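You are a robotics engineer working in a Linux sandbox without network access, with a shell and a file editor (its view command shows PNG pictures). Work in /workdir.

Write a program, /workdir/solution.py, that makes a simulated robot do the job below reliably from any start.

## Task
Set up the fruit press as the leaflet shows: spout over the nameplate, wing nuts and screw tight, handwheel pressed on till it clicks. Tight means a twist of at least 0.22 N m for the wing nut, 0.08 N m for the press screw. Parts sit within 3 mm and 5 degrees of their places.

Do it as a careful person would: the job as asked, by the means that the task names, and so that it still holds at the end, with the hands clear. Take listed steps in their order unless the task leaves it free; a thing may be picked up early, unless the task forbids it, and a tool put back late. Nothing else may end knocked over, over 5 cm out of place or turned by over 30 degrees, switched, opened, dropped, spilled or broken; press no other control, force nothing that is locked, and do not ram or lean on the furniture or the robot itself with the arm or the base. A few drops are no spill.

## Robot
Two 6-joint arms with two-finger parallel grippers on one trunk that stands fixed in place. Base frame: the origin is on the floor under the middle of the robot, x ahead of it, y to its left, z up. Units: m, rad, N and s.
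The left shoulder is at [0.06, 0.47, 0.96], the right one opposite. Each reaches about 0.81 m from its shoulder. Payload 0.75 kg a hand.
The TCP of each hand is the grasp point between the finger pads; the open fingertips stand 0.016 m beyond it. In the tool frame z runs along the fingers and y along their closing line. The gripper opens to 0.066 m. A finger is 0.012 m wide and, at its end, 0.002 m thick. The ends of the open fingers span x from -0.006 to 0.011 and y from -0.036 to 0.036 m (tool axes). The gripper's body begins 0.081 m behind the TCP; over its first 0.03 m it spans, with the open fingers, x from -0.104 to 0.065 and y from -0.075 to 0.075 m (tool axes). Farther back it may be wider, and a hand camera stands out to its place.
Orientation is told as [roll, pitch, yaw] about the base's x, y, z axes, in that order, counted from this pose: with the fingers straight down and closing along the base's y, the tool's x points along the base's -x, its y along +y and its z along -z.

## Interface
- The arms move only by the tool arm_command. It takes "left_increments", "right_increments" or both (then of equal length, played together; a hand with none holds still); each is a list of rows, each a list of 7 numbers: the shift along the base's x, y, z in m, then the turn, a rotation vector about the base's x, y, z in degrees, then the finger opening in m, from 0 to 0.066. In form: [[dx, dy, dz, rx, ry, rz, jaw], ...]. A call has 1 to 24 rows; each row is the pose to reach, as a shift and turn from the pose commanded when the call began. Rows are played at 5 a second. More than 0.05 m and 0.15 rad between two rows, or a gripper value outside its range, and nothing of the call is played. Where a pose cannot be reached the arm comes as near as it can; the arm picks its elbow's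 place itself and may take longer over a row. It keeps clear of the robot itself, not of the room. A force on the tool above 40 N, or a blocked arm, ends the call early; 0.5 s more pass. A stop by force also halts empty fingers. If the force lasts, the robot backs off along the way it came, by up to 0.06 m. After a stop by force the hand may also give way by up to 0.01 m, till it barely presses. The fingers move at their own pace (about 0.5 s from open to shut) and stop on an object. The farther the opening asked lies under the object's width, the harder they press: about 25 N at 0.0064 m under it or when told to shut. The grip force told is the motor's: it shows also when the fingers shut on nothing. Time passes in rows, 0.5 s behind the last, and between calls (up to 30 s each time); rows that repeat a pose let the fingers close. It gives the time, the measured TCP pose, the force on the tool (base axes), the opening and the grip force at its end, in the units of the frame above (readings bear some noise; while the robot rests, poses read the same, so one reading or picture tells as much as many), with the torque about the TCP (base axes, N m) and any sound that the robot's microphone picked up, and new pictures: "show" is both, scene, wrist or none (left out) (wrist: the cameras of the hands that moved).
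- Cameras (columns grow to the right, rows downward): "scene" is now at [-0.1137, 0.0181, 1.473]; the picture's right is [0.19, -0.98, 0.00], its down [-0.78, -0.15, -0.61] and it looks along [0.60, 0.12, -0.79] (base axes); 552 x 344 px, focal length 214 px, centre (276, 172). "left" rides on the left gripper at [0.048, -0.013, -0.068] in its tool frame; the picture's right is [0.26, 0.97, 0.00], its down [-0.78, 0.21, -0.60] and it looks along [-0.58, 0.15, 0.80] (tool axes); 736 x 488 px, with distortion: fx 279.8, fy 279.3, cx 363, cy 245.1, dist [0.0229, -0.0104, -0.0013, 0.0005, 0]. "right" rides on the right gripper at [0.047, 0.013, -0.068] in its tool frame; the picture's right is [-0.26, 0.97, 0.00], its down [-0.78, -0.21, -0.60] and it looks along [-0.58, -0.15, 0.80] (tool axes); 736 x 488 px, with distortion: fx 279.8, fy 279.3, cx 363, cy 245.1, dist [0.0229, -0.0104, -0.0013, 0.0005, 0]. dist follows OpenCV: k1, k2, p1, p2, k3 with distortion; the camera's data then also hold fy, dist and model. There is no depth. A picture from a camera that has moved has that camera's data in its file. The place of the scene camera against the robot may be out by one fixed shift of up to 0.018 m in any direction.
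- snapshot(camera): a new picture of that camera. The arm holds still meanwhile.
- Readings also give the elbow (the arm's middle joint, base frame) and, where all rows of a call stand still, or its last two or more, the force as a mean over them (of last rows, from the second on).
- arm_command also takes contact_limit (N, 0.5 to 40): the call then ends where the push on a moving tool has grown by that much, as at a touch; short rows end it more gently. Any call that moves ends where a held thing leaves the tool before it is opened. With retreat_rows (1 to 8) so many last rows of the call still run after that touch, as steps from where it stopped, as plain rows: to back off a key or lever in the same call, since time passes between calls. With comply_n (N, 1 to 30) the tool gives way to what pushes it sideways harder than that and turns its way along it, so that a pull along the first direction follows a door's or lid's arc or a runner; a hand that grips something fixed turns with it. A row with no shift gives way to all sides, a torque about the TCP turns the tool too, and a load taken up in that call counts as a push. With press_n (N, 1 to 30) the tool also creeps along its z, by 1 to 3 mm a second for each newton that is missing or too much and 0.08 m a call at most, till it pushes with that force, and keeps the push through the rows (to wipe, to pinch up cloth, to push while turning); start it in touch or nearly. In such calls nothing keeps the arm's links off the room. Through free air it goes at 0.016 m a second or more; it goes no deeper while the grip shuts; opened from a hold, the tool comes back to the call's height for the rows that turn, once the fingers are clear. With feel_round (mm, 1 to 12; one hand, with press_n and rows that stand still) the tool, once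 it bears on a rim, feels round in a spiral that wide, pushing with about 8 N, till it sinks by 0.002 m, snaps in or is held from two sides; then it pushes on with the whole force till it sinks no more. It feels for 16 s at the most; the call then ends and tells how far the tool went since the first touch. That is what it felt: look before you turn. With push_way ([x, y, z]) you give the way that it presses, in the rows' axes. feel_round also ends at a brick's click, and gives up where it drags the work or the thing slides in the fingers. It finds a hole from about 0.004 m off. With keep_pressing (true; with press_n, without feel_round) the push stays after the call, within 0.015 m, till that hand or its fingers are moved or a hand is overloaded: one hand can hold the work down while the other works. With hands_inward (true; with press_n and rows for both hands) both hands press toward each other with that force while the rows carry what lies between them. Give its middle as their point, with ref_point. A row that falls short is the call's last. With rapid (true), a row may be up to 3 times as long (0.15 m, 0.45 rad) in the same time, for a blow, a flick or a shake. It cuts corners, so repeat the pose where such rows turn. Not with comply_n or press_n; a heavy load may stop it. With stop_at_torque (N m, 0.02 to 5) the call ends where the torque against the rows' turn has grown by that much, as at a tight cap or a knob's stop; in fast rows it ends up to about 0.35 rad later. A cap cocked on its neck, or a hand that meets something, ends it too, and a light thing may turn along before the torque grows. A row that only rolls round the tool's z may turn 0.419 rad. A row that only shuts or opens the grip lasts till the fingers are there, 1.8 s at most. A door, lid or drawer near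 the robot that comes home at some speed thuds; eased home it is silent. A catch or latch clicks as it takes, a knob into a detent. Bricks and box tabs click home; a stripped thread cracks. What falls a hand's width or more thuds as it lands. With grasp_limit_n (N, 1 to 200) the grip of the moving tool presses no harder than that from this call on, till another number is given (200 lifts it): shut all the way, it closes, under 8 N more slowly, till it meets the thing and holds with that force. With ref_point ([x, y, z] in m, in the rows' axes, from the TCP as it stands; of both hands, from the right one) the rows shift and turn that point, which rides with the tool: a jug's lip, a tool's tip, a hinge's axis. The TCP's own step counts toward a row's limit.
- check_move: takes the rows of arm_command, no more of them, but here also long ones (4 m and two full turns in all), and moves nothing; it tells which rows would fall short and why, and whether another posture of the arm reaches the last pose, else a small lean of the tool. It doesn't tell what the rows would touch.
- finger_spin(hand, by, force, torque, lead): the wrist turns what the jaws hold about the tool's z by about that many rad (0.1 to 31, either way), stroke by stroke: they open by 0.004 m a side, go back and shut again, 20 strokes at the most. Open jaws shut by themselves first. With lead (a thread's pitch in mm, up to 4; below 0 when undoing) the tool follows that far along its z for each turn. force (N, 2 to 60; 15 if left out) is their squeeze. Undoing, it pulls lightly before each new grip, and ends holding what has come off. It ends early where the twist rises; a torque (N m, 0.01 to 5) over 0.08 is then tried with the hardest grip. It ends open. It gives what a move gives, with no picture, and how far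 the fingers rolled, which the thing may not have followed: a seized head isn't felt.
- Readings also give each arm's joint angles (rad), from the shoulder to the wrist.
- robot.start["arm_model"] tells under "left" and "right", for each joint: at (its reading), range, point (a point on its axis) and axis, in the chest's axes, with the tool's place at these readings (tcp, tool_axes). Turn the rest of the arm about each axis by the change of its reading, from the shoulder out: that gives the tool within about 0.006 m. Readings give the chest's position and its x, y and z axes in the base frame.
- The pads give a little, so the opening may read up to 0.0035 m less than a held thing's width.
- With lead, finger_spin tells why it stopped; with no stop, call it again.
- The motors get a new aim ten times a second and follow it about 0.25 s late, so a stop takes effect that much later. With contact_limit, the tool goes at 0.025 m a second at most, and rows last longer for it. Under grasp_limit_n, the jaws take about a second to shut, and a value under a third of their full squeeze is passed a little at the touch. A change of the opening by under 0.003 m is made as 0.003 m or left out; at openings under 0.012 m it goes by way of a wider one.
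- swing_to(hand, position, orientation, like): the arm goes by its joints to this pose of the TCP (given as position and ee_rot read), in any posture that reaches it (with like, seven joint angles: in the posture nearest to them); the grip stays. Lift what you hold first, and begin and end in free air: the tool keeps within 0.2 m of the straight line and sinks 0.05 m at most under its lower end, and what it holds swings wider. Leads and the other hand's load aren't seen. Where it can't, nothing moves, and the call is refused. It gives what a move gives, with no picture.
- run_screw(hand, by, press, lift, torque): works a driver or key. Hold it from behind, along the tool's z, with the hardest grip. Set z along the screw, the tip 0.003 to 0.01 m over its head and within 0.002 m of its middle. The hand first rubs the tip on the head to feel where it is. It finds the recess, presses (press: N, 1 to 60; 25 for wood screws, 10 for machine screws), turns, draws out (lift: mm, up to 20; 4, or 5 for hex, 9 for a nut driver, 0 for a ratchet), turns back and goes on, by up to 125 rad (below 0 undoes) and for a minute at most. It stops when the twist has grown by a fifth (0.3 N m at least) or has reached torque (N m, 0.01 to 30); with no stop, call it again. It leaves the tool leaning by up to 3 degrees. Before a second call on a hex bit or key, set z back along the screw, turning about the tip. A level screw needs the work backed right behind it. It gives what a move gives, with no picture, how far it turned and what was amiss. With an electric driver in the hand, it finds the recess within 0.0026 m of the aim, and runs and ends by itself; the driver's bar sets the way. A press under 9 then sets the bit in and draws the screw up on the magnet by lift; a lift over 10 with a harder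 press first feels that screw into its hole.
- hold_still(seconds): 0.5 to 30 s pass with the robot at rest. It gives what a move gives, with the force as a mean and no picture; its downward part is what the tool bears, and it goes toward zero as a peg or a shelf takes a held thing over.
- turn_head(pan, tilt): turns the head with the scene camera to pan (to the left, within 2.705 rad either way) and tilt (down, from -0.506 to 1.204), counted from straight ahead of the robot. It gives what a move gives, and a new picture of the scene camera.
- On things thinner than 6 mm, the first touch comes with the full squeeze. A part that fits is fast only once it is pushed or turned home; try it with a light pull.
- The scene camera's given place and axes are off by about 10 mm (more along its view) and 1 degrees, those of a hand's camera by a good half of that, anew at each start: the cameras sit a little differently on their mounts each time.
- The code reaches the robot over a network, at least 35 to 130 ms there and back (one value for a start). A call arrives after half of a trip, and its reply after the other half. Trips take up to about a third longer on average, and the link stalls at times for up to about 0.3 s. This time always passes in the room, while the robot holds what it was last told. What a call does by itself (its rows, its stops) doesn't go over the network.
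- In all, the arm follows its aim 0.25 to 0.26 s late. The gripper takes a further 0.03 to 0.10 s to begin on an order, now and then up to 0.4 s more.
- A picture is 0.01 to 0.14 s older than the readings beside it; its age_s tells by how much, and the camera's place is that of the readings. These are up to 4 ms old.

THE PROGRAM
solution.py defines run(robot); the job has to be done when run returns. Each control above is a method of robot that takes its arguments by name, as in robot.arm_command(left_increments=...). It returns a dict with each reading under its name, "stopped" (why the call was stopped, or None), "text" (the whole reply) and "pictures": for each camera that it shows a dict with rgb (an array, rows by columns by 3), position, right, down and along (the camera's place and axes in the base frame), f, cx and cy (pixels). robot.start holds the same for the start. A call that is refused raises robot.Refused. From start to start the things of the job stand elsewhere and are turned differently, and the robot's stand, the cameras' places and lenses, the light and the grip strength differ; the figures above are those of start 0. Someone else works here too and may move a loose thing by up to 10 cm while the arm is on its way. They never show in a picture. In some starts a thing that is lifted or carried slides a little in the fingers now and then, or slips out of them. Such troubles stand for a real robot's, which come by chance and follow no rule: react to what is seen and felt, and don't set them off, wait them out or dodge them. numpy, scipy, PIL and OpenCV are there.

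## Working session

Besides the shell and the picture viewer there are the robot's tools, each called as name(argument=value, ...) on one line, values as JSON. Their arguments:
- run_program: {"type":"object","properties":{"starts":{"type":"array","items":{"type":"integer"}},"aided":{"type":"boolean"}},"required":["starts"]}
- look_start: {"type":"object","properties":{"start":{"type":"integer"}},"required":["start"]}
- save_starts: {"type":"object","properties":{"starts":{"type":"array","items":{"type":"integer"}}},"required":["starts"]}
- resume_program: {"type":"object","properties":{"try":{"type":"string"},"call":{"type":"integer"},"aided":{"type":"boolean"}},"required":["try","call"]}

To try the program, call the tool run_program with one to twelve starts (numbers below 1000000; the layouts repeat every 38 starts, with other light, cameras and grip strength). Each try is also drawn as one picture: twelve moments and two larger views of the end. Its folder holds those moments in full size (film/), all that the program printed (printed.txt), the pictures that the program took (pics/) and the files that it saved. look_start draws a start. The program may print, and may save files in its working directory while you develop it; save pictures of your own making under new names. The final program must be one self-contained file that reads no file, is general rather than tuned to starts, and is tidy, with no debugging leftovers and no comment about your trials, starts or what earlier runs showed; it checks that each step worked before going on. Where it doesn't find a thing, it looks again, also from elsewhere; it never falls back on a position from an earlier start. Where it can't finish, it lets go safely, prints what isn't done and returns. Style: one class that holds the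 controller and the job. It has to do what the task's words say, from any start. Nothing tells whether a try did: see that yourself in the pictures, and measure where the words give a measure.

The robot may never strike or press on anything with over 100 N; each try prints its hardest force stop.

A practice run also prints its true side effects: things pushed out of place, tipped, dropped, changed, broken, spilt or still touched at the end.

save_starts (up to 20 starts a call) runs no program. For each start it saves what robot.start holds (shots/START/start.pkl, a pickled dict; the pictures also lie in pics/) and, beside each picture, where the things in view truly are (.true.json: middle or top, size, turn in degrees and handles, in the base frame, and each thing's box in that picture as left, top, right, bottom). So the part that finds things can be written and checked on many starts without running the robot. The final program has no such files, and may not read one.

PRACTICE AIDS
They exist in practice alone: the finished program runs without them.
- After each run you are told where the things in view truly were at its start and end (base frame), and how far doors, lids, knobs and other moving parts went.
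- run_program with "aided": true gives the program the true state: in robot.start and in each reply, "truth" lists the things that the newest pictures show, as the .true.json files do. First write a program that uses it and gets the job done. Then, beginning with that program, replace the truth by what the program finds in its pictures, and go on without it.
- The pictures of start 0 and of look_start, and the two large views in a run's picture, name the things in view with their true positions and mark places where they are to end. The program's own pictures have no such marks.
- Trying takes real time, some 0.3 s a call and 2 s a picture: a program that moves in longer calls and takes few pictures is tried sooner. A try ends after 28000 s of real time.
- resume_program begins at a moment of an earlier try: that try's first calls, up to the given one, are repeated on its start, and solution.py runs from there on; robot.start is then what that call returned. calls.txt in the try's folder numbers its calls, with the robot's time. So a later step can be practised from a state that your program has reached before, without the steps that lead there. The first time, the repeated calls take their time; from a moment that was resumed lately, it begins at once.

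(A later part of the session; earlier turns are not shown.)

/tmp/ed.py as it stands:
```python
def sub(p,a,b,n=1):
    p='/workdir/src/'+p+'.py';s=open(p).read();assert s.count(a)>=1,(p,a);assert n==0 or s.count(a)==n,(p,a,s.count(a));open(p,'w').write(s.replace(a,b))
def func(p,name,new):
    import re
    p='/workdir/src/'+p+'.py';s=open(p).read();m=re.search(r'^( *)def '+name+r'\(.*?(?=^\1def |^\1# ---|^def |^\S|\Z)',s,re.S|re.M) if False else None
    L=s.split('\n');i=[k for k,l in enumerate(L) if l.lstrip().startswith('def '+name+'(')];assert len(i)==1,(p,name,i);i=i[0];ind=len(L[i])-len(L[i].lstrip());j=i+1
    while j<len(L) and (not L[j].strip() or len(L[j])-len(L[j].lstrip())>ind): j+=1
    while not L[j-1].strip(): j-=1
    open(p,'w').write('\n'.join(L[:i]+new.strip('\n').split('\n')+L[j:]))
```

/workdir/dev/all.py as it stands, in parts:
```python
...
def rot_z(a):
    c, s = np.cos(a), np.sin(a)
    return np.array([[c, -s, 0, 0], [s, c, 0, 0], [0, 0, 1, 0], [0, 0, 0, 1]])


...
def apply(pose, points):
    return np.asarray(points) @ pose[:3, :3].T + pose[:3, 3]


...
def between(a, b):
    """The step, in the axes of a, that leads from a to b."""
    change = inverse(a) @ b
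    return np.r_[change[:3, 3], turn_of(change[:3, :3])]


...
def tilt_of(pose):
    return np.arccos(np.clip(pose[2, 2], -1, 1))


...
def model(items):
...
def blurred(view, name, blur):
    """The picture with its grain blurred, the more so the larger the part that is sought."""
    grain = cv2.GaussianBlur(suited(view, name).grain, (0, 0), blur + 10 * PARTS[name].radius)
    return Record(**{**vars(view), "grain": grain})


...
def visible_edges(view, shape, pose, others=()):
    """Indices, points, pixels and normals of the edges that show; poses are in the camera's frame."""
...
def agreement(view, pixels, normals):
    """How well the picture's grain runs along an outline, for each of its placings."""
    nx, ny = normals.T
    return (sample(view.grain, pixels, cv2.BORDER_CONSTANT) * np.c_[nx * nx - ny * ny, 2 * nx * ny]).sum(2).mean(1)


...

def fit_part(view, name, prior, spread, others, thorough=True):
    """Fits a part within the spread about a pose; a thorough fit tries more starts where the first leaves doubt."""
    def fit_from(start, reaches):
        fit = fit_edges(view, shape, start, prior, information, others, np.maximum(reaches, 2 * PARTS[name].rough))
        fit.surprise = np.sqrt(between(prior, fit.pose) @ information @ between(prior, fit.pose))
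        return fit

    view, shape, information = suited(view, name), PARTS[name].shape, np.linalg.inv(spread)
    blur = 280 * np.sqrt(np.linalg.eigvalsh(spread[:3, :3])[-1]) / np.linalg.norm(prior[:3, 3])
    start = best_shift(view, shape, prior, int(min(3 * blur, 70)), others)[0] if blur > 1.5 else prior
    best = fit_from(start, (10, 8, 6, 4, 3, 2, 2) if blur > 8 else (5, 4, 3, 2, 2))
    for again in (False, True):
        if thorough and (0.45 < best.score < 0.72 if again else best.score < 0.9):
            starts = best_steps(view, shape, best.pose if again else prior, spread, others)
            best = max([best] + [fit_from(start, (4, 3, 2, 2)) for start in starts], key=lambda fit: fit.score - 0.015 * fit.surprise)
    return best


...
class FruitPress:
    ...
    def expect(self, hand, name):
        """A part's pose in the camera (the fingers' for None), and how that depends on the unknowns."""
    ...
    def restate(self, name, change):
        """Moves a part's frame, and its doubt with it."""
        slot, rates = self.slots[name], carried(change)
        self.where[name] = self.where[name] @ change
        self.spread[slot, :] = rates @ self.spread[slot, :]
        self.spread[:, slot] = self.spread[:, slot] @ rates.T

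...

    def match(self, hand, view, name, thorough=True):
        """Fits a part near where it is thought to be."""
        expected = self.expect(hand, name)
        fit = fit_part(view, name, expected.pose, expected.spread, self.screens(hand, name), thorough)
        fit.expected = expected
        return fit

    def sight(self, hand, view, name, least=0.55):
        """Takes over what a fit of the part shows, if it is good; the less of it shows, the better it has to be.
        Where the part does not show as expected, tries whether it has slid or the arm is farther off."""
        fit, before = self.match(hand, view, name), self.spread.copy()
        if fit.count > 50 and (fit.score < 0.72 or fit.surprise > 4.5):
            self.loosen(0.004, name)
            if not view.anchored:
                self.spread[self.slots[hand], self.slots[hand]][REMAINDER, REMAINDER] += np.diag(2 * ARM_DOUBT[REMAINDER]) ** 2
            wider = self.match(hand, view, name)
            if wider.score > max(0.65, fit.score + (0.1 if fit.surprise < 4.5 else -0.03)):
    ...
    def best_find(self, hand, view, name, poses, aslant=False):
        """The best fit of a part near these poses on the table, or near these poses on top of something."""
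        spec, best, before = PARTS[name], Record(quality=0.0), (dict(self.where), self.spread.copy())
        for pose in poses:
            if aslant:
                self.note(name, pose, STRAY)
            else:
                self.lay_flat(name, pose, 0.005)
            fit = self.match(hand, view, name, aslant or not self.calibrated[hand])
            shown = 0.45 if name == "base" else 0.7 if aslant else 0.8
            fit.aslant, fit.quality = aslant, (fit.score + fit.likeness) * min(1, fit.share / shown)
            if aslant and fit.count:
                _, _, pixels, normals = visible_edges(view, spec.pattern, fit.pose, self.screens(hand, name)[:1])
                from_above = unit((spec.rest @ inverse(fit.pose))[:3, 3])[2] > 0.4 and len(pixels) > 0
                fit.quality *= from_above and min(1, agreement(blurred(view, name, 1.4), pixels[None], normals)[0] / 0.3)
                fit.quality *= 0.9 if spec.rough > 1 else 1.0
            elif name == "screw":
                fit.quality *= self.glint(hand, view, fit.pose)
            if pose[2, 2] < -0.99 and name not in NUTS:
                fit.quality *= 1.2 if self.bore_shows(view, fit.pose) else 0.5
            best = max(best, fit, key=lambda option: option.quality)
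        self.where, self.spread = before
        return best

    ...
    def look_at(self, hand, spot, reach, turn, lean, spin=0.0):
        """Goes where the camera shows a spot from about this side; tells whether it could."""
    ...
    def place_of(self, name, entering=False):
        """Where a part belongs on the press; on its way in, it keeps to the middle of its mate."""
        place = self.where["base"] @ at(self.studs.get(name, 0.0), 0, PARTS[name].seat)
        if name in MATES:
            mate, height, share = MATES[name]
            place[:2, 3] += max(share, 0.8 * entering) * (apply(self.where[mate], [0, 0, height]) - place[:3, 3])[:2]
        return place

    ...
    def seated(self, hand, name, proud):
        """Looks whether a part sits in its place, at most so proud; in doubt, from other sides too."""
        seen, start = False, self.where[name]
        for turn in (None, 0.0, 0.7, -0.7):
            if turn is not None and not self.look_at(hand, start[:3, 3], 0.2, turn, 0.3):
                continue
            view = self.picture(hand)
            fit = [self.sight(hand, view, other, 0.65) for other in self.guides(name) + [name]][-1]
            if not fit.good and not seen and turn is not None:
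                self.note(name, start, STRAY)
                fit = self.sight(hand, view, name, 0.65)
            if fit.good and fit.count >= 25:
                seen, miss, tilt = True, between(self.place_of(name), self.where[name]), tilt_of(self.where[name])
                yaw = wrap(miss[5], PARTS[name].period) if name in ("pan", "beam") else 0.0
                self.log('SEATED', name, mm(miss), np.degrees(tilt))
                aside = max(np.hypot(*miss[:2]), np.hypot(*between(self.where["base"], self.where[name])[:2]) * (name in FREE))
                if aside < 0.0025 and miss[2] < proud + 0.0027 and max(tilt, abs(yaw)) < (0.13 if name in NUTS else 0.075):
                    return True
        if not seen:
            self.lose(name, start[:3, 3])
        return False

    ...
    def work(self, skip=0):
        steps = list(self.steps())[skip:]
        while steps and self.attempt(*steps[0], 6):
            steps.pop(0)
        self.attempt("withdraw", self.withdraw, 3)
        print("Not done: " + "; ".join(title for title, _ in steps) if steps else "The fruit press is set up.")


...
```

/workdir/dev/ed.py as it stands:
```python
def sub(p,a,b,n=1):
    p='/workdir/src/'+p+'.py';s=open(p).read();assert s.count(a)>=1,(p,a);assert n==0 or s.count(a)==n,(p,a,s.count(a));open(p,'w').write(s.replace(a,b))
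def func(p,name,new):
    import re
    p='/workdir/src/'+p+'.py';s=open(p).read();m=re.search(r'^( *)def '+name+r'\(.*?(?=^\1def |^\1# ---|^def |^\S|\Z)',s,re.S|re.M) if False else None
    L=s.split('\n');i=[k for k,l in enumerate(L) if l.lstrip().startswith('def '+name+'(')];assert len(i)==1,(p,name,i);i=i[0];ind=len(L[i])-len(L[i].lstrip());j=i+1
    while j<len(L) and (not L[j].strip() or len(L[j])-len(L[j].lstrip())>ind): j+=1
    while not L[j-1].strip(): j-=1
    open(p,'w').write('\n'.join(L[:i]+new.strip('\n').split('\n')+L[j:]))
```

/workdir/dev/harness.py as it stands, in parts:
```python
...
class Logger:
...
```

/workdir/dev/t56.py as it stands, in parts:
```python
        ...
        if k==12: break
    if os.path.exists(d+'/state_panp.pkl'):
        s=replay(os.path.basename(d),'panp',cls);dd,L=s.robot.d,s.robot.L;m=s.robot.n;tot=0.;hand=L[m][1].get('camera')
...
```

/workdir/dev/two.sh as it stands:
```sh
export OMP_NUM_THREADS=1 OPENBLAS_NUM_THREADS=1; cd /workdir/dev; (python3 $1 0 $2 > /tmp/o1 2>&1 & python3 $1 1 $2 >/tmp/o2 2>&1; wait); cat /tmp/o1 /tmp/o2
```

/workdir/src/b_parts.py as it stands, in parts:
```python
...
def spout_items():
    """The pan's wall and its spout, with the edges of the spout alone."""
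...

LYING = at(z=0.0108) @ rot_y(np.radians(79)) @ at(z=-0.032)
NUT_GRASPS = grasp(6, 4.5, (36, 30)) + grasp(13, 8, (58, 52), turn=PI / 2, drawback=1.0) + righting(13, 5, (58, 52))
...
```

```bash
cd /workdir/dev; python3 - <<'E'
from ed import *
sub('b_parts','LYING = at(z=0.0108)','SPOUT = model(spout_items())\nLYING = at(z=0.0108)')
sub('c_cam','''def fit_part(''','''def spout_turn(view, pose, others):
    """How far the pan at this pose has to be turned to have its spout where one shows; None if none shows."""
    view, turns, matches = blurred(view, "pan", 0.0), np.radians(np.arange(-180, 180, 2)), []
    for turn in turns:
        _, _, pixels, normals = visible_edges(view, SPOUT, pose @ rot_z(turn), others)
        matches.append(len(pixels) and len(pixels) * agreement(view, pixels[None], normals)[0])
    return turns[np.argmax(matches)] if max(matches) > 0.37 * len(SPOUT.edges) else None


def fit_part(''')
func('e_ctl','match','''    def match(self, hand, view, name, thorough=True):
        """Fits a part near where it is thought to be.  The pan's round wall fits at any turn, so its spout is sought
        all round; without that the fit is not whole."""
        for _ in range(2):
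            expected, screens = self.expect(hand, name), self.screens(hand, name)
            fit = fit_part(view, name, expected.pose, expected.spread, screens, thorough)
            turn = spout_turn(view, fit.pose, screens[:1]) if name == "pan" and fit.score > 0.4 else None
            fit.expected, fit.whole = expected, name != "pan" or (turn is not None and abs(turn) < 0.05)
            if fit.whole or turn is None:
                break
            self.log('SPOUT', np.degrees(turn))
            self.restate(name, rot_z(between(expected.pose, fit.pose)[5] + turn))
            self.spread[self.slots[name], self.slots[name]][5, 5] += 0.04**2
            fit.score = 0.0
        return fit
''')
sub('e_find','''fit.aslant, fit.quality = aslant, (fit.score + fit.likeness) * min(1, fit.share / shown)''','''fit.aslant, fit.quality = aslant, (fit.score + fit.likeness) * min(1, fit.share / shown) * (1 if fit.whole else 0.6)''')
sub('g_job','''            if turn is not None and not self.look_at(hand, start[:3, 3], 0.2, turn, 0.3):''','''            if turn is not None and not self.look_at(hand, apply(start, [0, -0.06 * (name == "pan"), 0]), 0.2, turn, 0.3):''')
sub('g_job','''                seen, miss, tilt = True, between(self.place_of(name), self.where[name]), tilt_of(self.where[name])
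''','''                seen, miss, tilt = True, between(self.place_of(name), self.where[name]), tilt_of(self.where[name])
''')
sub('g_job','''                if aside < 0.0025 and miss[2] < proud + 0.0027 and max(tilt, abs(yaw)) < (0.13 if name in NUTS else 0.075):
                    return True''','''                straight = tilt < (0.13 if name in NUTS else 0.075) and abs(yaw) < 0.05
                if fit.whole and straight and aside < 0.0025 and miss[2] < proud + 0.0027:
                    return True''')
E
sed -i 's/out=\[\]/out=[];ONLY=len(sys.argv)>2/; s/^pickle.dump(out.*$//' t56.py; sed -i "s/    if os.path.exists(d+'\/state_panp.pkl'):/    if 0:/" t56.py; time sh two.sh t56.py
```

```text
228 [1, 1, 1, 1, 1, 0] 6
243 [-2, -1, 0, 0, 0, 0, 0, 0, 0] 6
247 [1, 2, 1, 1, 1, 1, 1, 1] 7
250 [0, 0, 0, -1, -1, -1, 0, -1] 6
252 [2, 0, -1, -1, -1, -1, 0, 0] 7
254 [2, 2, 2, 1, 1, 1, -3, -3] 6
256 [0, 0, 0, 0, 0, 0, 0] 6
258 [-1, -1, -1, -1, -1, 0, -1] 6
260 [1, 1, 1, 1, 1, 1, 0, 0] 7
262 [-1, 1, 1, 1, 1, 1, 1, 1] 7
264 [3, 2, 2, 1, 1, 1, 0, 0] 7
277 [0, -1, -1, -1, -1, -1, 0, 0, 0] 5
286 [-1, 0, 1, 1, 1, 1, 0, 1] 7
304 [1, 1, 1, -1] 10
307 [2, 2, 2, 2, 2, 2, 0, 0] 6
312 [-2, -1, 0, 0, 0, 0, 1, 1] 7
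317 [-1, 0, 0, 0, 0, 0, 0] 6
323 [2, 2, 2, 1, 1, 1, 1] 7
329 [0, 0, 0, 0, 0, 0, 0, 0] 7
340 [3, 2, 2, 1, 1, 1, 0, 0] 6
342 [1, 1, 1, 1, 1, 0] 7
344 [2, 1, 1, 1, 1, 1, 0, 0] 6
346 [2, 2, -1, -1, -1, -1, -1] 8
1003 [-1, -1, 0, 0, 0, 0, 0] 8
1007 [1, 1, 1, 2, 1, 1, 1, 1] 7
233 [-1, -1, -1, -1, -1, -1, 0] 6
245 [-1, -1, -1, -1, -1, -1, 0, 0] 6
249 [-1, -1, -1, -1, -1, 1, 1] 7
251 [-1, -1, -1, -1, -1, -1, -1] 6
253 [0, 0, 0, 0, 0, 0, 0, 0] 6
255 [5, 1, 1, 1, 1, 0, 0, 0] 8
257 [3, 0, 0, 0, 0, 0, 0, 0, 0] 6
259 [1, 0, 0, 0, 0, 1] 8
261 [2, 1, 1, 1, 1, 1, 0, 0] 7
263 [2, 2, 2, 2, 2, 0] 7
265 [0, 0, 1, 1, 1, 0, 0] 8
283 [-1, -1, -1, -1, -1, -1, 0] 6
289 [-1, -1, -1, -1, -1, -1, -1] 8
305 [-2, -1, -1, -1, -1, -1, 0, 0] 6
310 [1, 1, 1, 1, 1, 1, 1] 8
314 [-1, -1, -1, -1, 0] 7
320 [0, 0, 0, 0, 1] 7
326 [0, -1, -1, -1, -1, -1, -1, -1] 7
336 [1, 0, 1, 1, 1, 1, 0, 0] 7
341 [0, 0, 0, 0, 0, 0] 7
343 [-3, -1, -1, -1, -1, -1, 0, 0] 6
345 [2, 2, 2, 2, 2, 2, 0, 0] 6
1000 [-2, -2, -2, -2, -2, -1, -1] 8
1004 [0, 0, 0, 0, 0, 1] 8
1008 [-1, 1, 1, 1, 2, 2, 1, 1] 7
real	2m53.221s
user	5m30.307s
sys	0m4.609s
```

```bash
cd /workdir; cat > solution.py <<'E'
import sys; sys.path.insert(0,'/workdir/dev')
from core import *
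class Short(Dev):
    def steps(s):
        for title,action in super().steps():
            yield title,action
            if title.endswith('plate') and title.startswith('put'): return
def run(robot):
    Short(Logger(robot)).work()
E
```

```text
(no output)
```

run_program(starts=[1012,1022,387,344,366,376,425,277], aided=true)

```text
start 1012: the program ran to its end; ended at 556 s after 340 calls; force stops 0; side effects: none; picture: runs/053_start1012/film.png
truly, at the start (base frame, m): press base middle [0.594, -0.063, 0.833], turned 174.0 degrees; juice pan middle [0.518, 0.184, 0.752], turned 85.0 degrees; slatted basket middle [0.653, -0.243, 0.775], turned -88.0 degrees; apple pulp bag middle [0.602, -0.37, 0.77], turned 6.0 degrees; pressing plate middle [0.512, 0.363, 0.763], turned 70.0 degrees; thrust block middle [0.384, 0.379, 0.753], turned 112.0 degrees; press beam middle [0.388, -0.046, 0.752], turned -71.0 degrees; wing nut middle [0.351, 0.184, 0.75], turned 110.0 degrees; wing nut middle [0.553, -0.513, 0.75], turned -60.0 degrees; press screw middle [0.444, -0.488, 0.751], turned 128.0 degrees; handwheel middle [0.387, -0.316, 0.75], turned -132.0 degrees; screw holder middle [0.496, -0.275, 0.765], turned -90.0 degrees
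truly, at the end (base frame, m): press base middle [0.387, -0.051, 0.833], turned 99.0 degrees; juice pan middle [0.401, -0.049, 0.782], turned 98.0 degrees; slatted basket middle [0.386, -0.05, 0.809], turned -80.0 degrees; apple pulp bag middle [0.387, -0.052, 0.804], turned 30.0 degrees; pressing plate middle [0.387, -0.049, 0.839], turned -116.0 degrees; thrust block middle [0.384, 0.379, 0.753], turned 112.0 degrees; press beam middle [0.425, -0.412, 0.752], turned 180.0 degrees; wing nut middle [0.351, 0.184, 0.75], turned 110.0 degrees; wing nut middle [0.553, -0.513, 0.75], turned -60.0 degrees; press screw middle [0.444, -0.488, 0.751], turned 128.0 degrees; handwheel middle [0.387, -0.316, 0.75], turned -132.0 degrees; screw holder middle [0.496, -0.275, 0.765], turned -90.0 degrees
The fruit press is set up.

start 1022: the program ran to its end; ended at 479 s after 304 calls; force stops 0; side effects: none; picture: runs/053_start1022/film.png
truly, at the start (base frame, m): press base middle [0.48, 0.065, 0.833], turned -83.0 degrees; juice pan middle [0.518, 0.337, 0.752], turned -98.0 degrees; slatted basket middle [0.625, -0.308, 0.775], turned 2.0 degrees; apple pulp bag middle [0.355, -0.187, 0.77], turned 159.0 degrees; pressing plate middle [0.526, 0.498, 0.763], turned -104.0 degrees; thrust block middle [0.321, 0.34, 0.753], turned 144.0 degrees; press beam middle [0.328, 0.142, 0.752], turned -87.0 degrees; wing nut middle [0.352, 0.424, 0.75], turned 161.0 degrees; wing nut middle [0.611, -0.116, 0.75], turned 11.0 degrees; press screw middle [0.322, -0.053, 0.751], turned -103.0 degrees; handwheel middle [0.505, -0.335, 0.75], turned -51.0 degrees; screw holder middle [0.446, -0.225, 0.765], turned -90.0 degrees
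truly, at the end (base frame, m): press base middle [0.365, 0.029, 0.833], turned -94.0 degrees; juice pan middle [0.351, 0.029, 0.782], turned -93.0 degrees; slatted basket middle [0.364, 0.029, 0.809], turned 57.0 degrees; pressing plate middle [0.365, 0.029, 0.839], turned -161.0 degrees; thrust block middle [0.321, 0.34, 0.753], turned 144.0 degrees; press beam middle [0.379, 0.475, 0.752], turned -23.0 degrees; wing nut middle [0.352, 0.424, 0.75], turned 161.0 degrees; wing nut middle [0.611, -0.116, 0.75], turned 11.0 degrees; press screw middle [0.318, -0.288, 0.751], turned 180.0 degrees; handwheel middle [0.505, -0.335, 0.75], turned -51.0 degrees; screw holder middle [0.446, -0.225, 0.765], turned -90.0 degrees
The fruit press is set up.

start 387: the program ran to its end; ended at 559 s after 374 calls; force stops 0; side effects: none; picture: runs/053_start387/film.png
truly, at the start (base frame, m): press base middle [0.458, -0.091, 0.833], turned -35.0 degrees; juice pan middle [0.552, 0.161, 0.752], turned 8.0 degrees; slatted basket middle [0.553, -0.339, 0.775], turned 178.0 degrees; apple pulp bag middle [0.599, -0.511, 0.77], turned -54.0 degrees; pressing plate middle [0.376, 0.274, 0.763], turned 96.0 degrees; thrust block middle [0.334, 0.126, 0.753], turned 172.0 degrees; press beam middle [0.237, 0.05, 0.752], turned -92.0 degrees; wing nut middle [0.38, 0.358, 0.75], turned 15.0 degrees; wing nut middle [0.449, -0.301, 0.75], turned -54.0 degrees; press screw middle [0.394, -0.605, 0.751], turned -31.0 degrees; handwheel middle [0.289, -0.453, 0.75], turned 177.0 degrees; screw holder middle [0.396, -0.375, 0.765], turned -90.0 degrees
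truly, at the end (base frame, m): press base middle [0.389, -0.049, 0.833], turned -72.0 degrees; juice pan middle [0.375, -0.053, 0.782], turned -72.0 degrees; slatted basket middle [0.389, -0.049, 0.809], turned -117.0 degrees; apple pulp bag middle [0.389, -0.049, 0.804], turned 28.0 degrees; pressing plate middle [0.388, -0.049, 0.839], turned -54.0 degrees; thrust block middle [0.334, 0.126, 0.753], turned 172.0 degrees; press beam middle [0.32, 0.201, 0.752], turned -23.0 degrees; wing nut middle [0.38, 0.358, 0.75], turned 15.0 degrees; wing nut middle [0.449, -0.301, 0.75], turned -54.0 degrees; press screw middle [0.394, -0.605, 0.751], turned -31.0 degrees; handwheel middle [0.289, -0.453, 0.75], turned 177.0 degrees; screw holder middle [0.396, -0.375, 0.765], turned -90.0 degrees
put on the bag: the bag does not sit in its place
put on the bag: the bag does not sit in its place
The fruit press is set up.

start 344: the program ran to its end; ended at 493 s after 302 calls; force stops 0; side effects: none; picture: runs/053_start344/film.png
truly, at the start (base frame, m): press base middle [0.519, 0.024, 0.833], turned 106.0 degrees; juice pan middle [0.526, 0.358, 0.752], turned 165.0 degrees; slatted basket middle [0.424, -0.214, 0.775], turned 32.0 degrees; apple pulp bag middle [0.58, -0.381, 0.77], turned -79.0 degrees; pressing plate middle [0.329, 0.408, 0.763], turned 174.0 degrees; thrust block middle [0.334, 0.309, 0.753], turned -134.0 degrees; press beam middle [0.301, 0.027, 0.752], turned -89.0 degrees; wing nut middle [0.342, 0.211, 0.75], turned 28.0 degrees; wing nut middle [0.453, -0.412, 0.75], turned -7.0 degrees; press screw middle [0.296, -0.438, 0.751], turned 91.0 degrees; handwheel middle [0.296, -0.279, 0.75], turned 5.0 degrees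; screw holder middle [0.396, -0.325, 0.765], turned -90.0 degrees
truly, at the end (base frame, m): press base middle [0.359, 0.025, 0.833], turned 90.0 degrees; juice pan middle [0.374, 0.025, 0.782], turned 91.0 degrees; slatted basket middle [0.359, 0.026, 0.809], turned 110.0 degrees; pressing plate middle [0.36, 0.026, 0.839], turned 125.0 degrees; thrust block middle [0.334, 0.309, 0.753], turned -134.0 degrees; press beam middle [0.533, 0.217, 0.752], turned 0.0 degrees; wing nut middle [0.453, -0.412, 0.75], turned -7.0 degrees; press screw middle [0.296, -0.438, 0.751], turned 91.0 degrees; handwheel middle [0.296, -0.279, 0.75], turned 5.0 degrees; screw holder middle [0.396, -0.325, 0.765], turned -90.0 degrees
The fruit press is set up.

start 366: the program ran to its end; ended at 568 s after 373 calls; force stops 0; side effects: none; picture: runs/053_start366/film.png
truly, at the start (base frame, m): press base middle [0.594, -0.063, 0.833], turned 174.0 degrees; juice pan middle [0.518, 0.184, 0.752], turned 85.0 degrees; slatted basket middle [0.653, -0.243, 0.775], turned -88.0 degrees; apple pulp bag middle [0.602, -0.37, 0.77], turned 6.0 degrees; pressing plate middle [0.512, 0.363, 0.763], turned 70.0 degrees; thrust block middle [0.384, 0.379, 0.753], turned 112.0 degrees; press beam middle [0.388, -0.046, 0.752], turned -71.0 degrees; wing nut middle [0.351, 0.184, 0.75], turned 110.0 degrees; wing nut middle [0.553, -0.513, 0.75], turned -60.0 degrees; press screw middle [0.444, -0.488, 0.751], turned 128.0 degrees; handwheel middle [0.387, -0.316, 0.75], turned -132.0 degrees; screw holder middle [0.496, -0.275, 0.765], turned -90.0 degrees
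truly, at the end (base frame, m): press base middle [0.382, -0.058, 0.833], turned 101.0 degrees; juice pan middle [0.396, -0.056, 0.782], turned 101.0 degrees; slatted basket middle [0.38, -0.059, 0.809], turned -77.0 degrees; apple pulp bag middle [0.379, -0.062, 0.804], turned 69.0 degrees; pressing plate middle [0.382, -0.059, 0.839], turned -126.0 degrees; thrust block middle [0.384, 0.379, 0.753], turned 112.0 degrees; press beam middle [0.424, -0.41, 0.752], turned 180.0 degrees; wing nut middle [0.351, 0.184, 0.75], turned 110.0 degrees; wing nut middle [0.553, -0.513, 0.75], turned -60.0 degrees; press screw middle [0.444, -0.488, 0.751], turned 128.0 degrees; handwheel middle [0.387, -0.316, 0.75], turned -132.0 degrees; screw holder middle [0.496, -0.275, 0.765], turned -90.0 degrees
put on the bag: the bag does not sit in its place
The fruit press is set up.

start 376: the program ran to its end; ended at 479 s after 303 calls; force stops 0; side effects: none; picture: runs/053_start376/film.png
truly, at the start (base frame, m): press base middle [0.48, 0.065, 0.833], turned -83.0 degrees; juice pan middle [0.518, 0.337, 0.752], turned -98.0 degrees; slatted basket middle [0.625, -0.308, 0.775], turned 2.0 degrees; apple pulp bag middle [0.355, -0.187, 0.77], turned 159.0 degrees; pressing plate middle [0.526, 0.498, 0.763], turned -104.0 degrees; thrust block middle [0.321, 0.34, 0.753], turned 144.0 degrees; press beam middle [0.328, 0.142, 0.752], turned -87.0 degrees; wing nut middle [0.352, 0.424, 0.75], turned 161.0 degrees; wing nut middle [0.611, -0.116, 0.75], turned 11.0 degrees; press screw middle [0.322, -0.053, 0.751], turned -103.0 degrees; handwheel middle [0.505, -0.335, 0.75], turned -51.0 degrees; screw holder middle [0.446, -0.225, 0.765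], turned -90.0 degrees
truly, at the end (base frame, m): press base middle [0.366, 0.029, 0.833], turned -93.0 degrees; juice pan middle [0.353, 0.029, 0.782], turned -92.0 degrees; slatted basket middle [0.366, 0.029, 0.809], turned 61.0 degrees; pressing plate middle [0.366, 0.029, 0.839], turned -153.0 degrees; thrust block middle [0.321, 0.34, 0.753], turned 144.0 degrees; press beam middle [0.382, 0.237, 0.752], turned 180.0 degrees; wing nut middle [0.352, 0.424, 0.75], turned 161.0 degrees; wing nut middle [0.611, -0.116, 0.75], turned 11.0 degrees; press screw middle [0.333, -0.303, 0.751], turned 180.0 degrees; handwheel middle [0.505, -0.335, 0.75], turned -51.0 degrees; screw holder middle [0.446, -0.225, 0.765], turned -90.0 degrees
The fruit press is set up.

start 425: the program ran to its end; ended at 481 s after 305 calls; force stops 0; side effects: none; picture: runs/053_start425/film.png
truly, at the start (base frame, m): press base middle [0.458, -0.091, 0.833], turned -35.0 degrees; juice pan middle [0.552, 0.161, 0.752], turned 8.0 degrees; slatted basket middle [0.553, -0.339, 0.775], turned 178.0 degrees; apple pulp bag middle [0.599, -0.511, 0.77], turned -54.0 degrees; pressing plate middle [0.376, 0.274, 0.763], turned 96.0 degrees; thrust block middle [0.334, 0.126, 0.753], turned 172.0 degrees; press beam middle [0.237, 0.05, 0.752], turned -92.0 degrees; wing nut middle [0.38, 0.358, 0.75], turned 15.0 degrees; wing nut middle [0.449, -0.301, 0.75], turned -54.0 degrees; press screw middle [0.394, -0.605, 0.751], turned -31.0 degrees; handwheel middle [0.289, -0.453, 0.75], turned 177.0 degrees; screw holder middle [0.396, -0.375, 0.765], turned -90.0 degrees
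truly, at the end (base frame, m): press base middle [0.392, -0.043, 0.833], turned -74.0 degrees; juice pan middle [0.378, -0.048, 0.782], turned -74.0 degrees; slatted basket middle [0.391, -0.044, 0.809], turned -106.0 degrees; apple pulp bag middle [0.392, -0.044, 0.804], turned -8.0 degrees; pressing plate middle [0.392, -0.044, 0.839], turned 37.0 degrees; thrust block middle [0.334, 0.126, 0.753], turned 172.0 degrees; press beam middle [0.477, -0.564, 0.752], turned 157.0 degrees; wing nut middle [0.38, 0.358, 0.75], turned 15.0 degrees; wing nut middle [0.449, -0.301, 0.75], turned -54.0 degrees; press screw middle [0.394, -0.605, 0.751], turned -31.0 degrees; handwheel middle [0.289, -0.453, 0.75], turned 177.0 degrees; screw holder middle [0.396, -0.375, 0.765], turned -90.0 degrees
The fruit press is set up.

start 277: the program ran to its end; ended at 478 s after 320 calls; force stops 0; side effects: none; picture: runs/053_start277/film.png
truly, at the start (base frame, m): press base middle [0.434, -0.075, 0.833], turned 13.0 degrees; juice pan middle [0.502, 0.197, 0.752], turned 176.0 degrees; slatted basket middle [0.479, -0.321, 0.775], turned 6.0 degrees; apple pulp bag middle [0.518, -0.438, 0.77], turned 4.0 degrees; pressing plate middle [0.34, 0.486, 0.763], turned -127.0 degrees; thrust block middle [0.278, 0.171, 0.753], turned -168.0 degrees; press beam middle [0.234, -0.064, 0.752], turned 100.0 degrees; wing nut middle [0.265, 0.11, 0.75], turned 178.0 degrees; wing nut middle [0.273, -0.216, 0.75], turned -158.0 degrees; press screw middle [0.254, -0.39, 0.751], turned 57.0 degrees; handwheel middle [0.272, -0.291, 0.75], turned 101.0 degrees; screw holder middle [0.346, -0.275, 0.765], turned -90.0 degrees; fruit press leaflet middle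 [0.7, -0.011, 0.873], turned -88.0 degrees; juice pitcher middle [0.752, -0.421, 0.815], turned -70.0 degrees
truly, at the end (base frame, m): press base middle [0.353, -0.036, 0.833], turned 74.0 degrees; juice pan middle [0.367, -0.04, 0.782], turned 74.0 degrees; slatted basket middle [0.354, -0.037, 0.809], turned 34.0 degrees; apple pulp bag middle [0.354, -0.036, 0.804], turned 20.0 degrees; pressing plate middle [0.354, -0.036, 0.839], turned -121.0 degrees; thrust block middle [0.278, 0.171, 0.753], turned -168.0 degrees; press beam middle [0.327, -0.449, 0.752], turned 22.0 degrees; wing nut middle [0.265, 0.11, 0.75], turned 178.0 degrees; wing nut middle [0.273, -0.216, 0.75], turned -158.0 degrees; press screw middle [0.254, -0.39, 0.751], turned 57.0 degrees; handwheel middle [0.272, -0.291, 0.75], turned 101.0 degrees; screw holder middle [0.346, -0.275, 0.765], turned -90.0 degrees
The fruit press is set up.
```

```bash
cd /workdir; for r in 366 387; do echo == $r; awk '/MARK basketp/{f=1} f' runs/053_start$r/dev.txt | cut -c1-190; done
```

```text
== 366
229 MARK basketp 384.5 [([0.0, 0.0, -178.0], 0.809, 0)]
229 PLAN bag right last 0.04 lean 0.0 drawback 0.0 1.4 s
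231 sight right bag 0.9 101 2.3 True [-1.4 -0.5 -2.3]
233 sight right bag 0.93 95 0.8 True [-0.   0.3 -0.3]
234 settle True 1 [ 1.   0.9  9.5  0.2 -0.4  0.3] -> [-0.5  0.6  1.   0.1 -0.3  0.2]
237 descend 3 [-0.5  1.1 -0.5 -0.1  0.1  0.2] [-6.4 -1.3  0.3]
237 settle True 0 [-0.5  1.1 -0.5 -0.1  0.1  0.2] -> [-0.5  1.1 -0.5 -0.1  0.1  0.2]
240 hold bag 0.95 68 [ 0.5 -0.1  0.2 -0.1  0.2  0. ] w 0.0172
242 hold bag 0.99 68 [-0.1 -0.  -0.1 -0.1  0.  -0. ] w 0.0172
242 sight right base 0.84 275 0.9 True [ 0.  -0.7  0.4]
242 sight right pan 0.83 93 0.9 True [-0.  -0.1  0.1]
242 sight right basket 0.69 86 0.5 True [ 0.1  0.  -0. ]
243 descend 1 [-0.6 -0.3 -0.5 -0.4  0.1  0.1] [ 4.7  6.3 -1.1]
244 hold bag 0.96 68 [-0.  -0.1 -0.  -0.3  0.  -0. ] w 0.0172
244 sight right base 0.85 250 0.7 True [-0.1 -0.1  0.1]
244 sight right pan 0.85 92 0.6 True [-0.  -0.   0.1]
244 sight right basket 0.68 86 0.8 True [-0.   0.1  0. ]
246 descend 2 [-0.3  1.1 -0.4  0.3  0.2  0.1] [-0.2  0.  -0.7]
248 settle True 2 [-0.3  1.1 -0.4  0.3  0.2  0.1] -> [-0.2 -0.1 -2.3  0.   0.4 -0.2]
252 descend 4 [-1.3 -0.  -1.3  0.   0.3  0.1] [ 1.7  3.  -0.8]
257 descend 5 [-0.4  0.9 -0.8  0.2  0.3  0.2] [-2.  -1.5 -1. ]
260 descend 3 [ 0.9 -0.5  3.   0.1  0.  -0.2] [-2.6 -2.7  6.7]
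261 hold bag 0.91 56 [-0.  -0.1  0.   0.   0.1  0. ] w 0.0172
267 sight right base 0.83 194 0.5 True [ 0.  -0.2  0.1]
267 sight right pan 0.88 69 0.3 True [-0.  0.  0.]
267 sight right basket 0.74 140 0.9 True [0.1 0.1 0. ]
267 sight right bag 0.86 89 1.9 True [-3.   0.8 -0.8]
267 SEATED bag [  0.9   2.5   0.4   2.    0.8 -59.9] 1.979116672584916
269 sight right base 0.9 183 1.5 True [0.4 0.6 1.1]
269 sight right pan 0.87 141 0.7 True [-0.   0.1 -0. ]
269 sight right basket 0.72 155 1.1 True [ 0.   0.1 -0.2]
269 sight right bag 0.97 37 2.4 True [-0.3 -0.1  1. ]
269 SEATED bag [  0.9   2.8   1.3   1.9   0.8 -60.6] 1.881679180011683
269 TROUBLE put on the bag the bag does not sit in its place
275 sight right base 0.81 374 0.9 True [ 0.7 -0.2  0.7]
276 sight right base 0.84 374 0.4 True [ 0.  -0.  -0.1]
276 sight right pan 0.9 153 0.3 True [-0.2  0.1  0.1]
276 sight right basket 0.82 162 0.5 True [-0.3 -0.1  0.4]
276 sight right bag 0.83 69 0.9 True [0.  0.1 0.1]
276 SEATED bag [  1.    2.6   1.4   1.7   0.7 -61.4] 1.6877307101100403
278 sight right base 0.91 191 0.6 True [-0.5 -0.1  0. ]
278 sight right pan 0.85 120 1.0 True [0.2 0.2 0.1]
278 sight right basket 0.67 158 1.1 True [ 0.2  0.4 -0.4]
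278 sight right bag 0.87 72 1.6 True [0.1 0.1 0.2]
278 SEATED bag [  0.9   2.5   1.5   1.5   0.6 -62.4] 1.530361593432055
278 PLAN bag right last 0.16 lean 0.0 drawback 0.0 4.1 s
280 sight right bag 0.8 89 1.5 True [-1.  -0.4 -0.7]
282 sight right bag 0.91 85 1.4 True [ 0.9  0.  -0.3]
283 settle True 1 [-0.9  0.4  8.4  0.3  0.4  0.7] -> [ 0.2 -0.2  0.8 -0.2 -0.1  0.3]
286 descend 3 [ 0.2 -0.9  0.3 -0.  -0.1 -0.1] [1.4 0.6 0.8]
286 settle True 0 [ 0.2 -0.9  0.3 -0.  -0.1 -0.1] -> [ 0.2 -0.9  0.3 -0.  -0.1 -0.1]
290 hold bag 0.93 67 [ 0.4 -0.4  0.1 -0.7 -2.1 -0.1] w 0.0172
292 hold bag 0.93 67 [-0.1 -0.   0.2 -0.4  0.3 -0. ] w 0.0172
292 sight right base 0.85 282 0.7 True [-0.4 -0.3  0.2]
292 sight right pan 0.84 98 1.0 True [-0.  -0.1  0.2]
292 sight right basket 0.75 64 0.9 True [-2.7 -2.6  0. ]
294 descend 2 [ 0.2 -0.1 -1.4 -0.   0.   0.1] [ 4.8  6.9 -2.3]
295 hold bag 0.89 67 [ 0.   0.1 -0.   0.1 -0.2  0. ] w 0.0172
295 sight right base 0.85 249 0.8 True [ 2.6  2.5 -0.2]
295 sight right pan 0.85 98 0.7 True [ 0.  -0.1  0. ]
295 sight right basket 0.73 63 0.9 True [-2.7 -2.6  0. ]
299 descend 4 [-0.5  0.6  0.7  0.2  0.1  0.1] [ 1.   1.1 -1.1]
301 settle True 2 [-0.5  0.6  0.7  0.2  0.1  0.1] -> [ 0.2 -0.4  0.1  0.1  0.1 -0.2]
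305 descend 4 [-0.2 -0.9 -1.8 -0.3  0.5  0.3] [-0.9 -1.2 -1.2]
311 descend 6 [-1.2 -0.6 -3.2 -0.   0.  -0.2] [ 2.1  3.3 -0.3]
313 descend 2 [ 0.6  0.7  3.6  0.2 -0.2 -0. ] [0.2 0.8 6.6]
314 hold bag 0.87 67 [-0.  -0.2  0.1 -0.1  0.6 -0. ] w 0.0172
320 sight right base 0.81 209 2.4 True [ 2.8  2.7 -0.1]
320 sight right pan 0.83 94 0.5 True [ 0.  -0.1 -0. ]
320 sight right basket 0.79 137 1.0 True [-2.4 -2.3  0.1]
320 sight right bag 0.81 87 1.4 True [ 0.9  1.4 -1.8]
320 SEATED bag [ -1.    1.7  -0.    1.7   0.5 -60.5] 1.6437787825854284
320 MARK bagp 492.9 [([-3.4, 3.7, -32.0], 0.804, 0)]
320 PLAN plate left last 1.13 lean 24.0 drawback 0.0 1.6 s
323 sight left plate 0.94 119 2.6 True [1.5 0.7 2.5]
325 sight left plate 0.95 115 0.4 True [0.1 0.  0.2]
328 settle True 3 [ 2.  -0.6  7.8  0.4  0.1  0.1] -> [ 0.   0.6  1.3  0.1  0.1 -0.1]
331 descend 3 [-1.2 -0.4 -0.1  0.2  0.3 -0.1] [-0.8 -0.5  0.9]
331 settle True 0 [-1.2 -0.4 -0.1  0.2  0.3 -0.1] -> [-1.2 -0.4 -0.1  0.2  0.3 -0.1]
334 hold plate 0.94 106 [ 0.5 -0.3 -0.4 -0.5 -0.3 -0. ] w 0.041
337 hold plate 0.92 106 [ 0.1  0.1  0.   0.  -0.1 -0. ] w 0.041
337 sight left base 0.87 179 3.1 True [ 2.4  3.4 -1.1]
337 sight left pan 0.85 92 0.7 True [-0.1 -0.  -0.1]
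337 sight left basket 0.25 20 0.1 False [0. 0. 0.]
340 descend 3 [ 0.3  0.9 -0.1  0.2 -0.1  0.1] [-3.2  5.5 -0.6]
341 hold plate 0.96 106 [ 0.   0.   0.   0.1 -0.   0. ] w 0.041
341 sight left base 0.87 165 0.8 True [ 0.3  0.1 -0.2]
341 sight left pan 0.9 93 0.4 True [-0.  -0.  -0.1]
341 sight left basket 0.06 17 0.1 False [0. 0. 0.]
346 descend 5 [ 0.4 -0.2  0.5  0.1  0.  -0.2] [ 4.2 -8.2 -0.7]
346 settle True 0 [ 0.4 -0.2  0.5  0.1  0.  -0.2] -> [ 0.4 -0.2  0.5  0.1  0.  -0.2]
350 descend 4 [-1.3  0.  -0.8  0.1 -0.  -0.2] [-0.1  0.4  0.5]
352 descend 2 [-0.6  0.3 -4.   0.1  0.2  0.2] [ 0.6 -0.3  2.3]
366 descend 14 [ 0.3 -0.3  1.8 -0.2 -0.   0.1] [-0.1 -4.   7.1]
367 hold plate 0.94 106 [ 0.3  0.2 -0.5  0.  -0.4 -0. ] w 0.041
371 sight left base 0.91 193 1.0 True [ 0.2  1.  -0.3]
371 sight left pan 0.93 106 0.3 True [ 0.  -0.1 -0. ]
371 sight left basket 0.79 111 0.6 True [-1.7 -1.2  0.1]
371 sight left plate 0.85 119 0.7 True [1.5 0.3 0.3]
371 SEATED plate [-0.4 -1.6 -0.7  0.5 -0.  60.1] 0.3357954519141668
371 MARK platep 560.0 [([-1.0, 0.2, 133.0], 0.839, 0)]
373 MARK withdraww 568.2 []
== 387
202 MARK basketp 344.4 [([-0.6, 1.3, -45.0], 0.809, 0)]
202 PLAN bag right last 0.02 lean 0.0 drawback 0.0 1.3 s
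204 sight right bag 0.89 101 0.8 True [ 0.5  0.5 -0.4]
206 sight right bag 0.89 95 0.5 True [-0.1 -0.1  0.1]
208 settle True 2 [-0.7  0.3 11.2  0.  -0.5 -0.3] -> [ 0.5  0.4  0.9  0.  -0.1 -0.3]
212 descend 4 [ 0.7  0.4  0.  -0.1 -0.1  0. ] [-4.5  1.1  1.1]
212 settle True 0 [ 0.7  0.4  0.  -0.1 -0.1  0. ] -> [ 0.7  0.4  0.  -0.1 -0.1  0. ]
215 hold bag 1.0 63 [ 0.3  0.3  0.   0.8 -0.   0.2] w 0.0168
218 hold bag 0.99 62 [-0.1 -0.1  0.  -0.4  0.4 -0.1] w 0.0168
218 sight right base 0.9 269 1.2 True [-1.   0.1 -0.5]
218 sight right pan 0.9 73 0.5 True [ 0.  -0.1  0. ]
218 sight right basket 0.82 61 0.6 True [-0.  -0.1  0. ]
220 descend 2 [ 1.9 -0.   0.7  0.1  0.   0.1] [-0.7 -0.1 -3.5]
221 hold bag 1.0 62 [ 0.   0.  -0.   0.2 -0.2  0.1] w 0.0168
221 sight right base 0.9 232 0.9 True [ 0.   0.3 -0.1]
221 sight right pan 0.87 65 0.5 True [ 0.  -0.1 -0. ]
221 sight right basket 0.88 65 0.6 True [ 0.  -0.1  0. ]
223 descend 2 [-0.1  0.4 -2.  -0.1 -0.  -0.1] [ 4.8  4.9 -2.1]
223 settle True 0 [-0.1  0.4 -2.  -0.1 -0.  -0.1] -> [-0.1  0.4 -2.  -0.1 -0.  -0.1]
228 descend 5 [ 0.3  0.3  0.2 -0.2 -0.1 -0.1] [ 0.   0.1 -0.6]
234 descend 6 [-0.9  1.   0.6  0.2  0.2  0. ] [-0.4 -0.2 -0.3]
237 descend 3 [ 0.7  0.8  3.2  0.3 -0.2  0.1] [ 0.8 -1.7  9.5]
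238 hold bag 0.87 58 [-0.4  0.2  0.   0.2  0.5  0. ] w 0.0168
247 sight right base 0.86 182 0.6 True [-0.1  0.4 -0.2]
247 sight right pan 0.89 53 0.6 True [ 0.1 -0.1 -0. ]
247 sight right basket 0.81 119 1.0 True [ 0.1 -0.2  0.2]
247 sight right bag 0.86 92 1.8 True [-2.6 -0.5 -0.4]
247 SEATED bag [ -0.4  -3.1   1.   -0.9   2.6 120. ] 2.3372566141777478
249 sight right base 0.91 176 1.1 True [ 0.7 -0.6 -0. ]
249 sight right pan 0.82 126 0.7 True [-0.   0.1 -0. ]
249 sight right basket 0.71 155 0.7 True [-0.  -0.  -0.1]
249 sight right bag 0.95 55 2.1 True [-0.1 -0.1  0.8]
249 SEATED bag [ -0.4  -3.2   1.8  -0.9   2.3 120.2] 2.122323807372363
249 TROUBLE put on the bag the bag does not sit in its place
255 sight right base 0.86 309 0.6 True [0.1 0.4 0.2]
256 sight right base 0.86 308 0.3 True [-0.  0. -0.]
256 sight right pan 0.93 174 0.2 True [-0.1 -0.   0.2]
256 sight right basket 0.84 162 0.5 True [-0.3 -0.2  0.4]
256 sight right bag 0.87 69 0.7 True [0.1 0.  0.1]
256 SEATED bag [ -0.4  -3.    1.8  -0.8   2.2 120.1] 1.9870550487753122
258 sight right base 0.91 168 0.8 True [ 0.2 -0.4 -0.3]
258 sight right pan 0.82 140 0.5 True [ 0.1  0.2 -0. ]
258 sight right basket 0.71 153 0.8 True [ 0.2  0.1 -0.3]
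258 sight right bag 0.92 55 0.9 True [0.1 0.  0.1]
258 SEATED bag [ -0.4  -2.9   1.9  -0.8   2.  119.8] 1.8247231967173756
258 PLAN bag right last 0.12 lean 0.0 drawback 0.0 3.9 s
260 sight right bag 0.78 96 1.4 True [-1.1  0.1 -0.6]
262 sight right bag 0.87 92 0.8 True [ 0.2 -0.3  0.3]
263 settle True 1 [ 0.7 -0.4  7.5  0.3 -0.2  0.1] -> [ 0.   0.5  0.1  0.3 -0.1  0.2]
265 descend 2 [-0.6  1.1  0.6  0.2  0.1  0. ] [0.6 0.7 1.7]
265 settle True 0 [-0.6  1.1  0.6  0.2  0.1  0. ] -> [-0.6  1.1  0.6  0.2  0.1  0. ]
269 hold bag 0.96 63 [ 3.1 -0.7 -1.4 -1.2 -2.6 -0. ] w 0.0168
271 hold bag 0.92 63 [ 0.1  0.1  0.   0.1 -0.2 -0. ] w 0.0168
271 sight right base 0.9 280 1.1 True [-0.6 -0.  -0.2]
271 sight right pan 0.93 90 0.3 True [ 0. -0.  0.]
271 sight right basket 0.85 62 0.3 True [-1.  -0.7  0. ]
273 descend 2 [ 1.  -0.9 -1.1 -0.1  0.2  0.1] [ 5.8  5.5 -1.2]
274 hold bag 0.96 63 [-0.   0.   0.   0.1 -0.   0. ] w 0.0168
274 sight right base 0.86 241 2.2 True [ 1.   0.8 -0.2]
274 sight right pan 0.93 87 0.7 True [ 0.1 -0.1 -0.1]
274 sight right basket 0.88 64 0.3 True [-0.8 -0.7  0. ]
276 descend 2 [-1.4  0.1  0.5  0.   0.  -0.1] [ 0.8  1.  -0.5]
277 settle True 1 [-1.4  0.1  0.5  0.   0.  -0.1] -> [ 0.1 -0.3  0.3  0.2  0.  -0.1]
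282 descend 5 [ 0.4 -0.1  0.8 -0.  -0.1  0.1] [ 1.1  0.3 -0.4]
287 descend 5 [-0.1  0.5  0.5  0.2 -0.  -0.1] [ 1.7  1.9 -0.5]
291 descend 4 [ 0.6  0.2  3.4  0.  -0.1  0.1] [0.  0.3 8.4]
292 hold bag 0.88 63 [-0.1 -0.1 -0.1 -0.2  0.5 -0. ] w 0.0168
297 sight right base 0.9 185 1.5 True [ 0.9  1.4 -0.4]
297 sight right pan 0.95 65 0.7 True [ 0.1 -0.1 -0.1]
297 sight right basket 0.8 123 0.3 True [-0.6 -0.7  0. ]
297 sight right bag 0.85 94 3.0 True [-4.5 -2.1  1.8]
297 SEATED bag [  0.8  -4.6   2.8  -1.9   3.2 120. ] 3.1076759720034506
297 TROUBLE put on the bag the bag does not sit in its place
303 sight right base 0.86 320 1.8 True [1.5 1.3 0.3]
304 sight right base 0.84 318 0.3 True [ 0.1  0.1 -0. ]
304 sight right pan 0.9 176 0.4 True [-0.3 -0.2  0.1]
304 sight right basket 0.82 162 1.0 True [-0.7 -0.7 -0.2]
304 sight right bag 0.89 70 1.1 True [ 0.1 -0.1 -0.1]
304 SEATED bag [  0.8  -4.4   2.7  -1.7   3.  120.7] 2.8690657403118704
306 sight right base 0.92 168 1.6 True [ 1.2  0.3 -0.3]
306 sight right pan 0.85 140 0.5 True [ 0.1  0.1 -0.1]
306 sight right basket 0.74 153 0.6 True [-0.1 -0.  -0.2]
306 sight right bag 0.89 53 1.7 True [ 0.1  0.3 -0.4]
306 SEATED bag [  0.6  -4.1   2.4  -1.6   2.7 119.3] 2.6173379761072337
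306 PLAN bag right last 0.18 lean 0.0 drawback 0.0 3.4 s
308 sight right bag 0.8 98 0.7 True [-0.3  0.3 -0.3]
310 sight right bag 0.87 94 0.8 True [ 0.5  0.  -0. ]
311 settle True 1 [-1.   1.3  7.6  0.1 -0.1  0.3] -> [-0.9  0.9  0.1  0.2 -0.1  0.2]
314 descend 3 [-0.1 -0.9 -1.2 -0.1  0.1  0.1] [-3.6 -4.1  0.8]
314 settle True 0 [-0.1 -0.9 -1.2 -0.1  0.1  0.1] -> [-0.1 -0.9 -1.2 -0.1  0.1  0.1]
316 hold bag 0.82 62 [ 3.1 -0.  -1.1  0.  -2.3  0. ] w 0.0168
316 descend 0 [  0.1  -1.2 -56.9  -0.2   0.4  -1. ] [-2.9 -4.8  0.2]
316 descend 0 [ 0.1 -1.2 -9.9 -0.2  0.4 -1. ] [-2.9 -4.8  0.2]
317 descend 1 [-0.1 -1.5  3.  -0.2  0.4 -0.9] [-3.3 -2.8  6.9]
318 hold bag 0.85 62 [ 0.2 -0.1 -0.2 -0.2 -0.4 -0. ] w 0.0168
323 sight right base 0.85 256 1.0 True [ 0.1  0.3 -0.7]
323 sight right pan 0.93 73 0.3 True [-0.   0.1 -0. ]
323 sight right basket 0.79 117 0.8 True [-0.1  0.1  0.1]
323 sight right bag 0.92 94 1.7 True [-1.5 -1.  -2.2]
323 SEATED bag [ 0.1 -0.7 -1.3 -0.7  1.5 90.2] 1.4426974116062867
323 MARK bagp 489.9 [([0.0, 0.0, 100.0], 0.804, 0)]
323 PLAN plate left last 1.1 lean 24.0 drawback 0.0 1.5 s
326 sight left plate 0.96 132 1.1 True [ 0.7  1.  -0.2]
328 sight left plate 0.96 125 0.8 True [ 0.4  0.  -0.2]
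329 settle True 1 [ 0.6 -0.3  9.4 -0.2 -0.2 -0.1] -> [ 0.7 -0.5  0.3 -0.2 -0.1 -0.1]
332 descend 3 [ 0.7 -0.4  0.2 -0.2 -0.3  0.1] [ 0.3 -0.7  0.2]
332 settle True 0 [ 0.7 -0.4  0.2 -0.2 -0.3  0.1] -> [ 0.7 -0.4  0.2 -0.2 -0.3  0.1]
335 hold plate 0.96 113 [-0.4 -0.3 -0.3 -0.2  0.2  0. ] w 0.0409
338 hold plate 0.85 113 [0.  0.  0.1 0.1 0.1 0. ] w 0.0409
338 sight left base 0.92 156 1.1 True [0.8 0.3 0.3]
338 sight left pan 0.92 48 0.7 True [-0.   0.3  0.1]
338 sight left basket 0.2 15 0.1 False [0. 0. 0.]
342 descend 4 [-0.7 -0.2 -0.2  0.1  0.2  0.1] [-0.4 -0.3  0.5]
343 hold plate 0.89 113 [-0.  -0.   0.1 -0.   0.   0. ] w 0.0409
343 sight left base 0.92 152 0.8 True [ 0.1  0.3 -0. ]
343 sight left pan 0.98 61 0.2 True [-0.  0. -0.]
343 sight left basket 0.35 20 0.2 False [0. 0. 0.]
345 descend 2 [ 0.9 -0.7 -2.3  0.  -0.2  0.2] [-0.7  1.8  0.2]
349 settle True 4 [ 0.9 -0.7 -2.3  0.  -0.2  0.2] -> [-0.1 -0.6  0.5  0.   0.2  0. ]
353 descend 4 [-0.2  0.1  0.7  0.1 -0.2 -0.3] [-2.7  3.4 -0.8]
356 descend 3 [-1.3  0.2 -0.3  0.2  0.3 -0.1] [-0.7  1.4  0.9]
361 descend 5 [ 1.2 -0.4  1.5 -0.1 -0.3  0.3] [ 0.7 -0.8  7.2]
362 hold plate 0.85 102 [ 0.1 -0.  -0.1 -0.2 -0.4 -0. ] w 0.0409
372 sight left base 0.91 187 0.7 True [0.1 0.6 0.1]
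372 sight left pan 0.96 100 0.5 True [ 0.   0.  -0.1]
372 sight left basket 0.71 116 0.5 True [ 0.1 -0.   0.1]
372 sight left plate 0.9 124 0.6 True [-0.2  0.2 -1.2]
372 SEATED plate [  -0.1   -0.6   -0.3   -0.1    0.3 -120.1] 0.17686626278378959
372 MARK platep 551.2 [([-0.3, -1.0, 18.0], 0.839, 0)]
374 MARK withdraww 559.0 []
```

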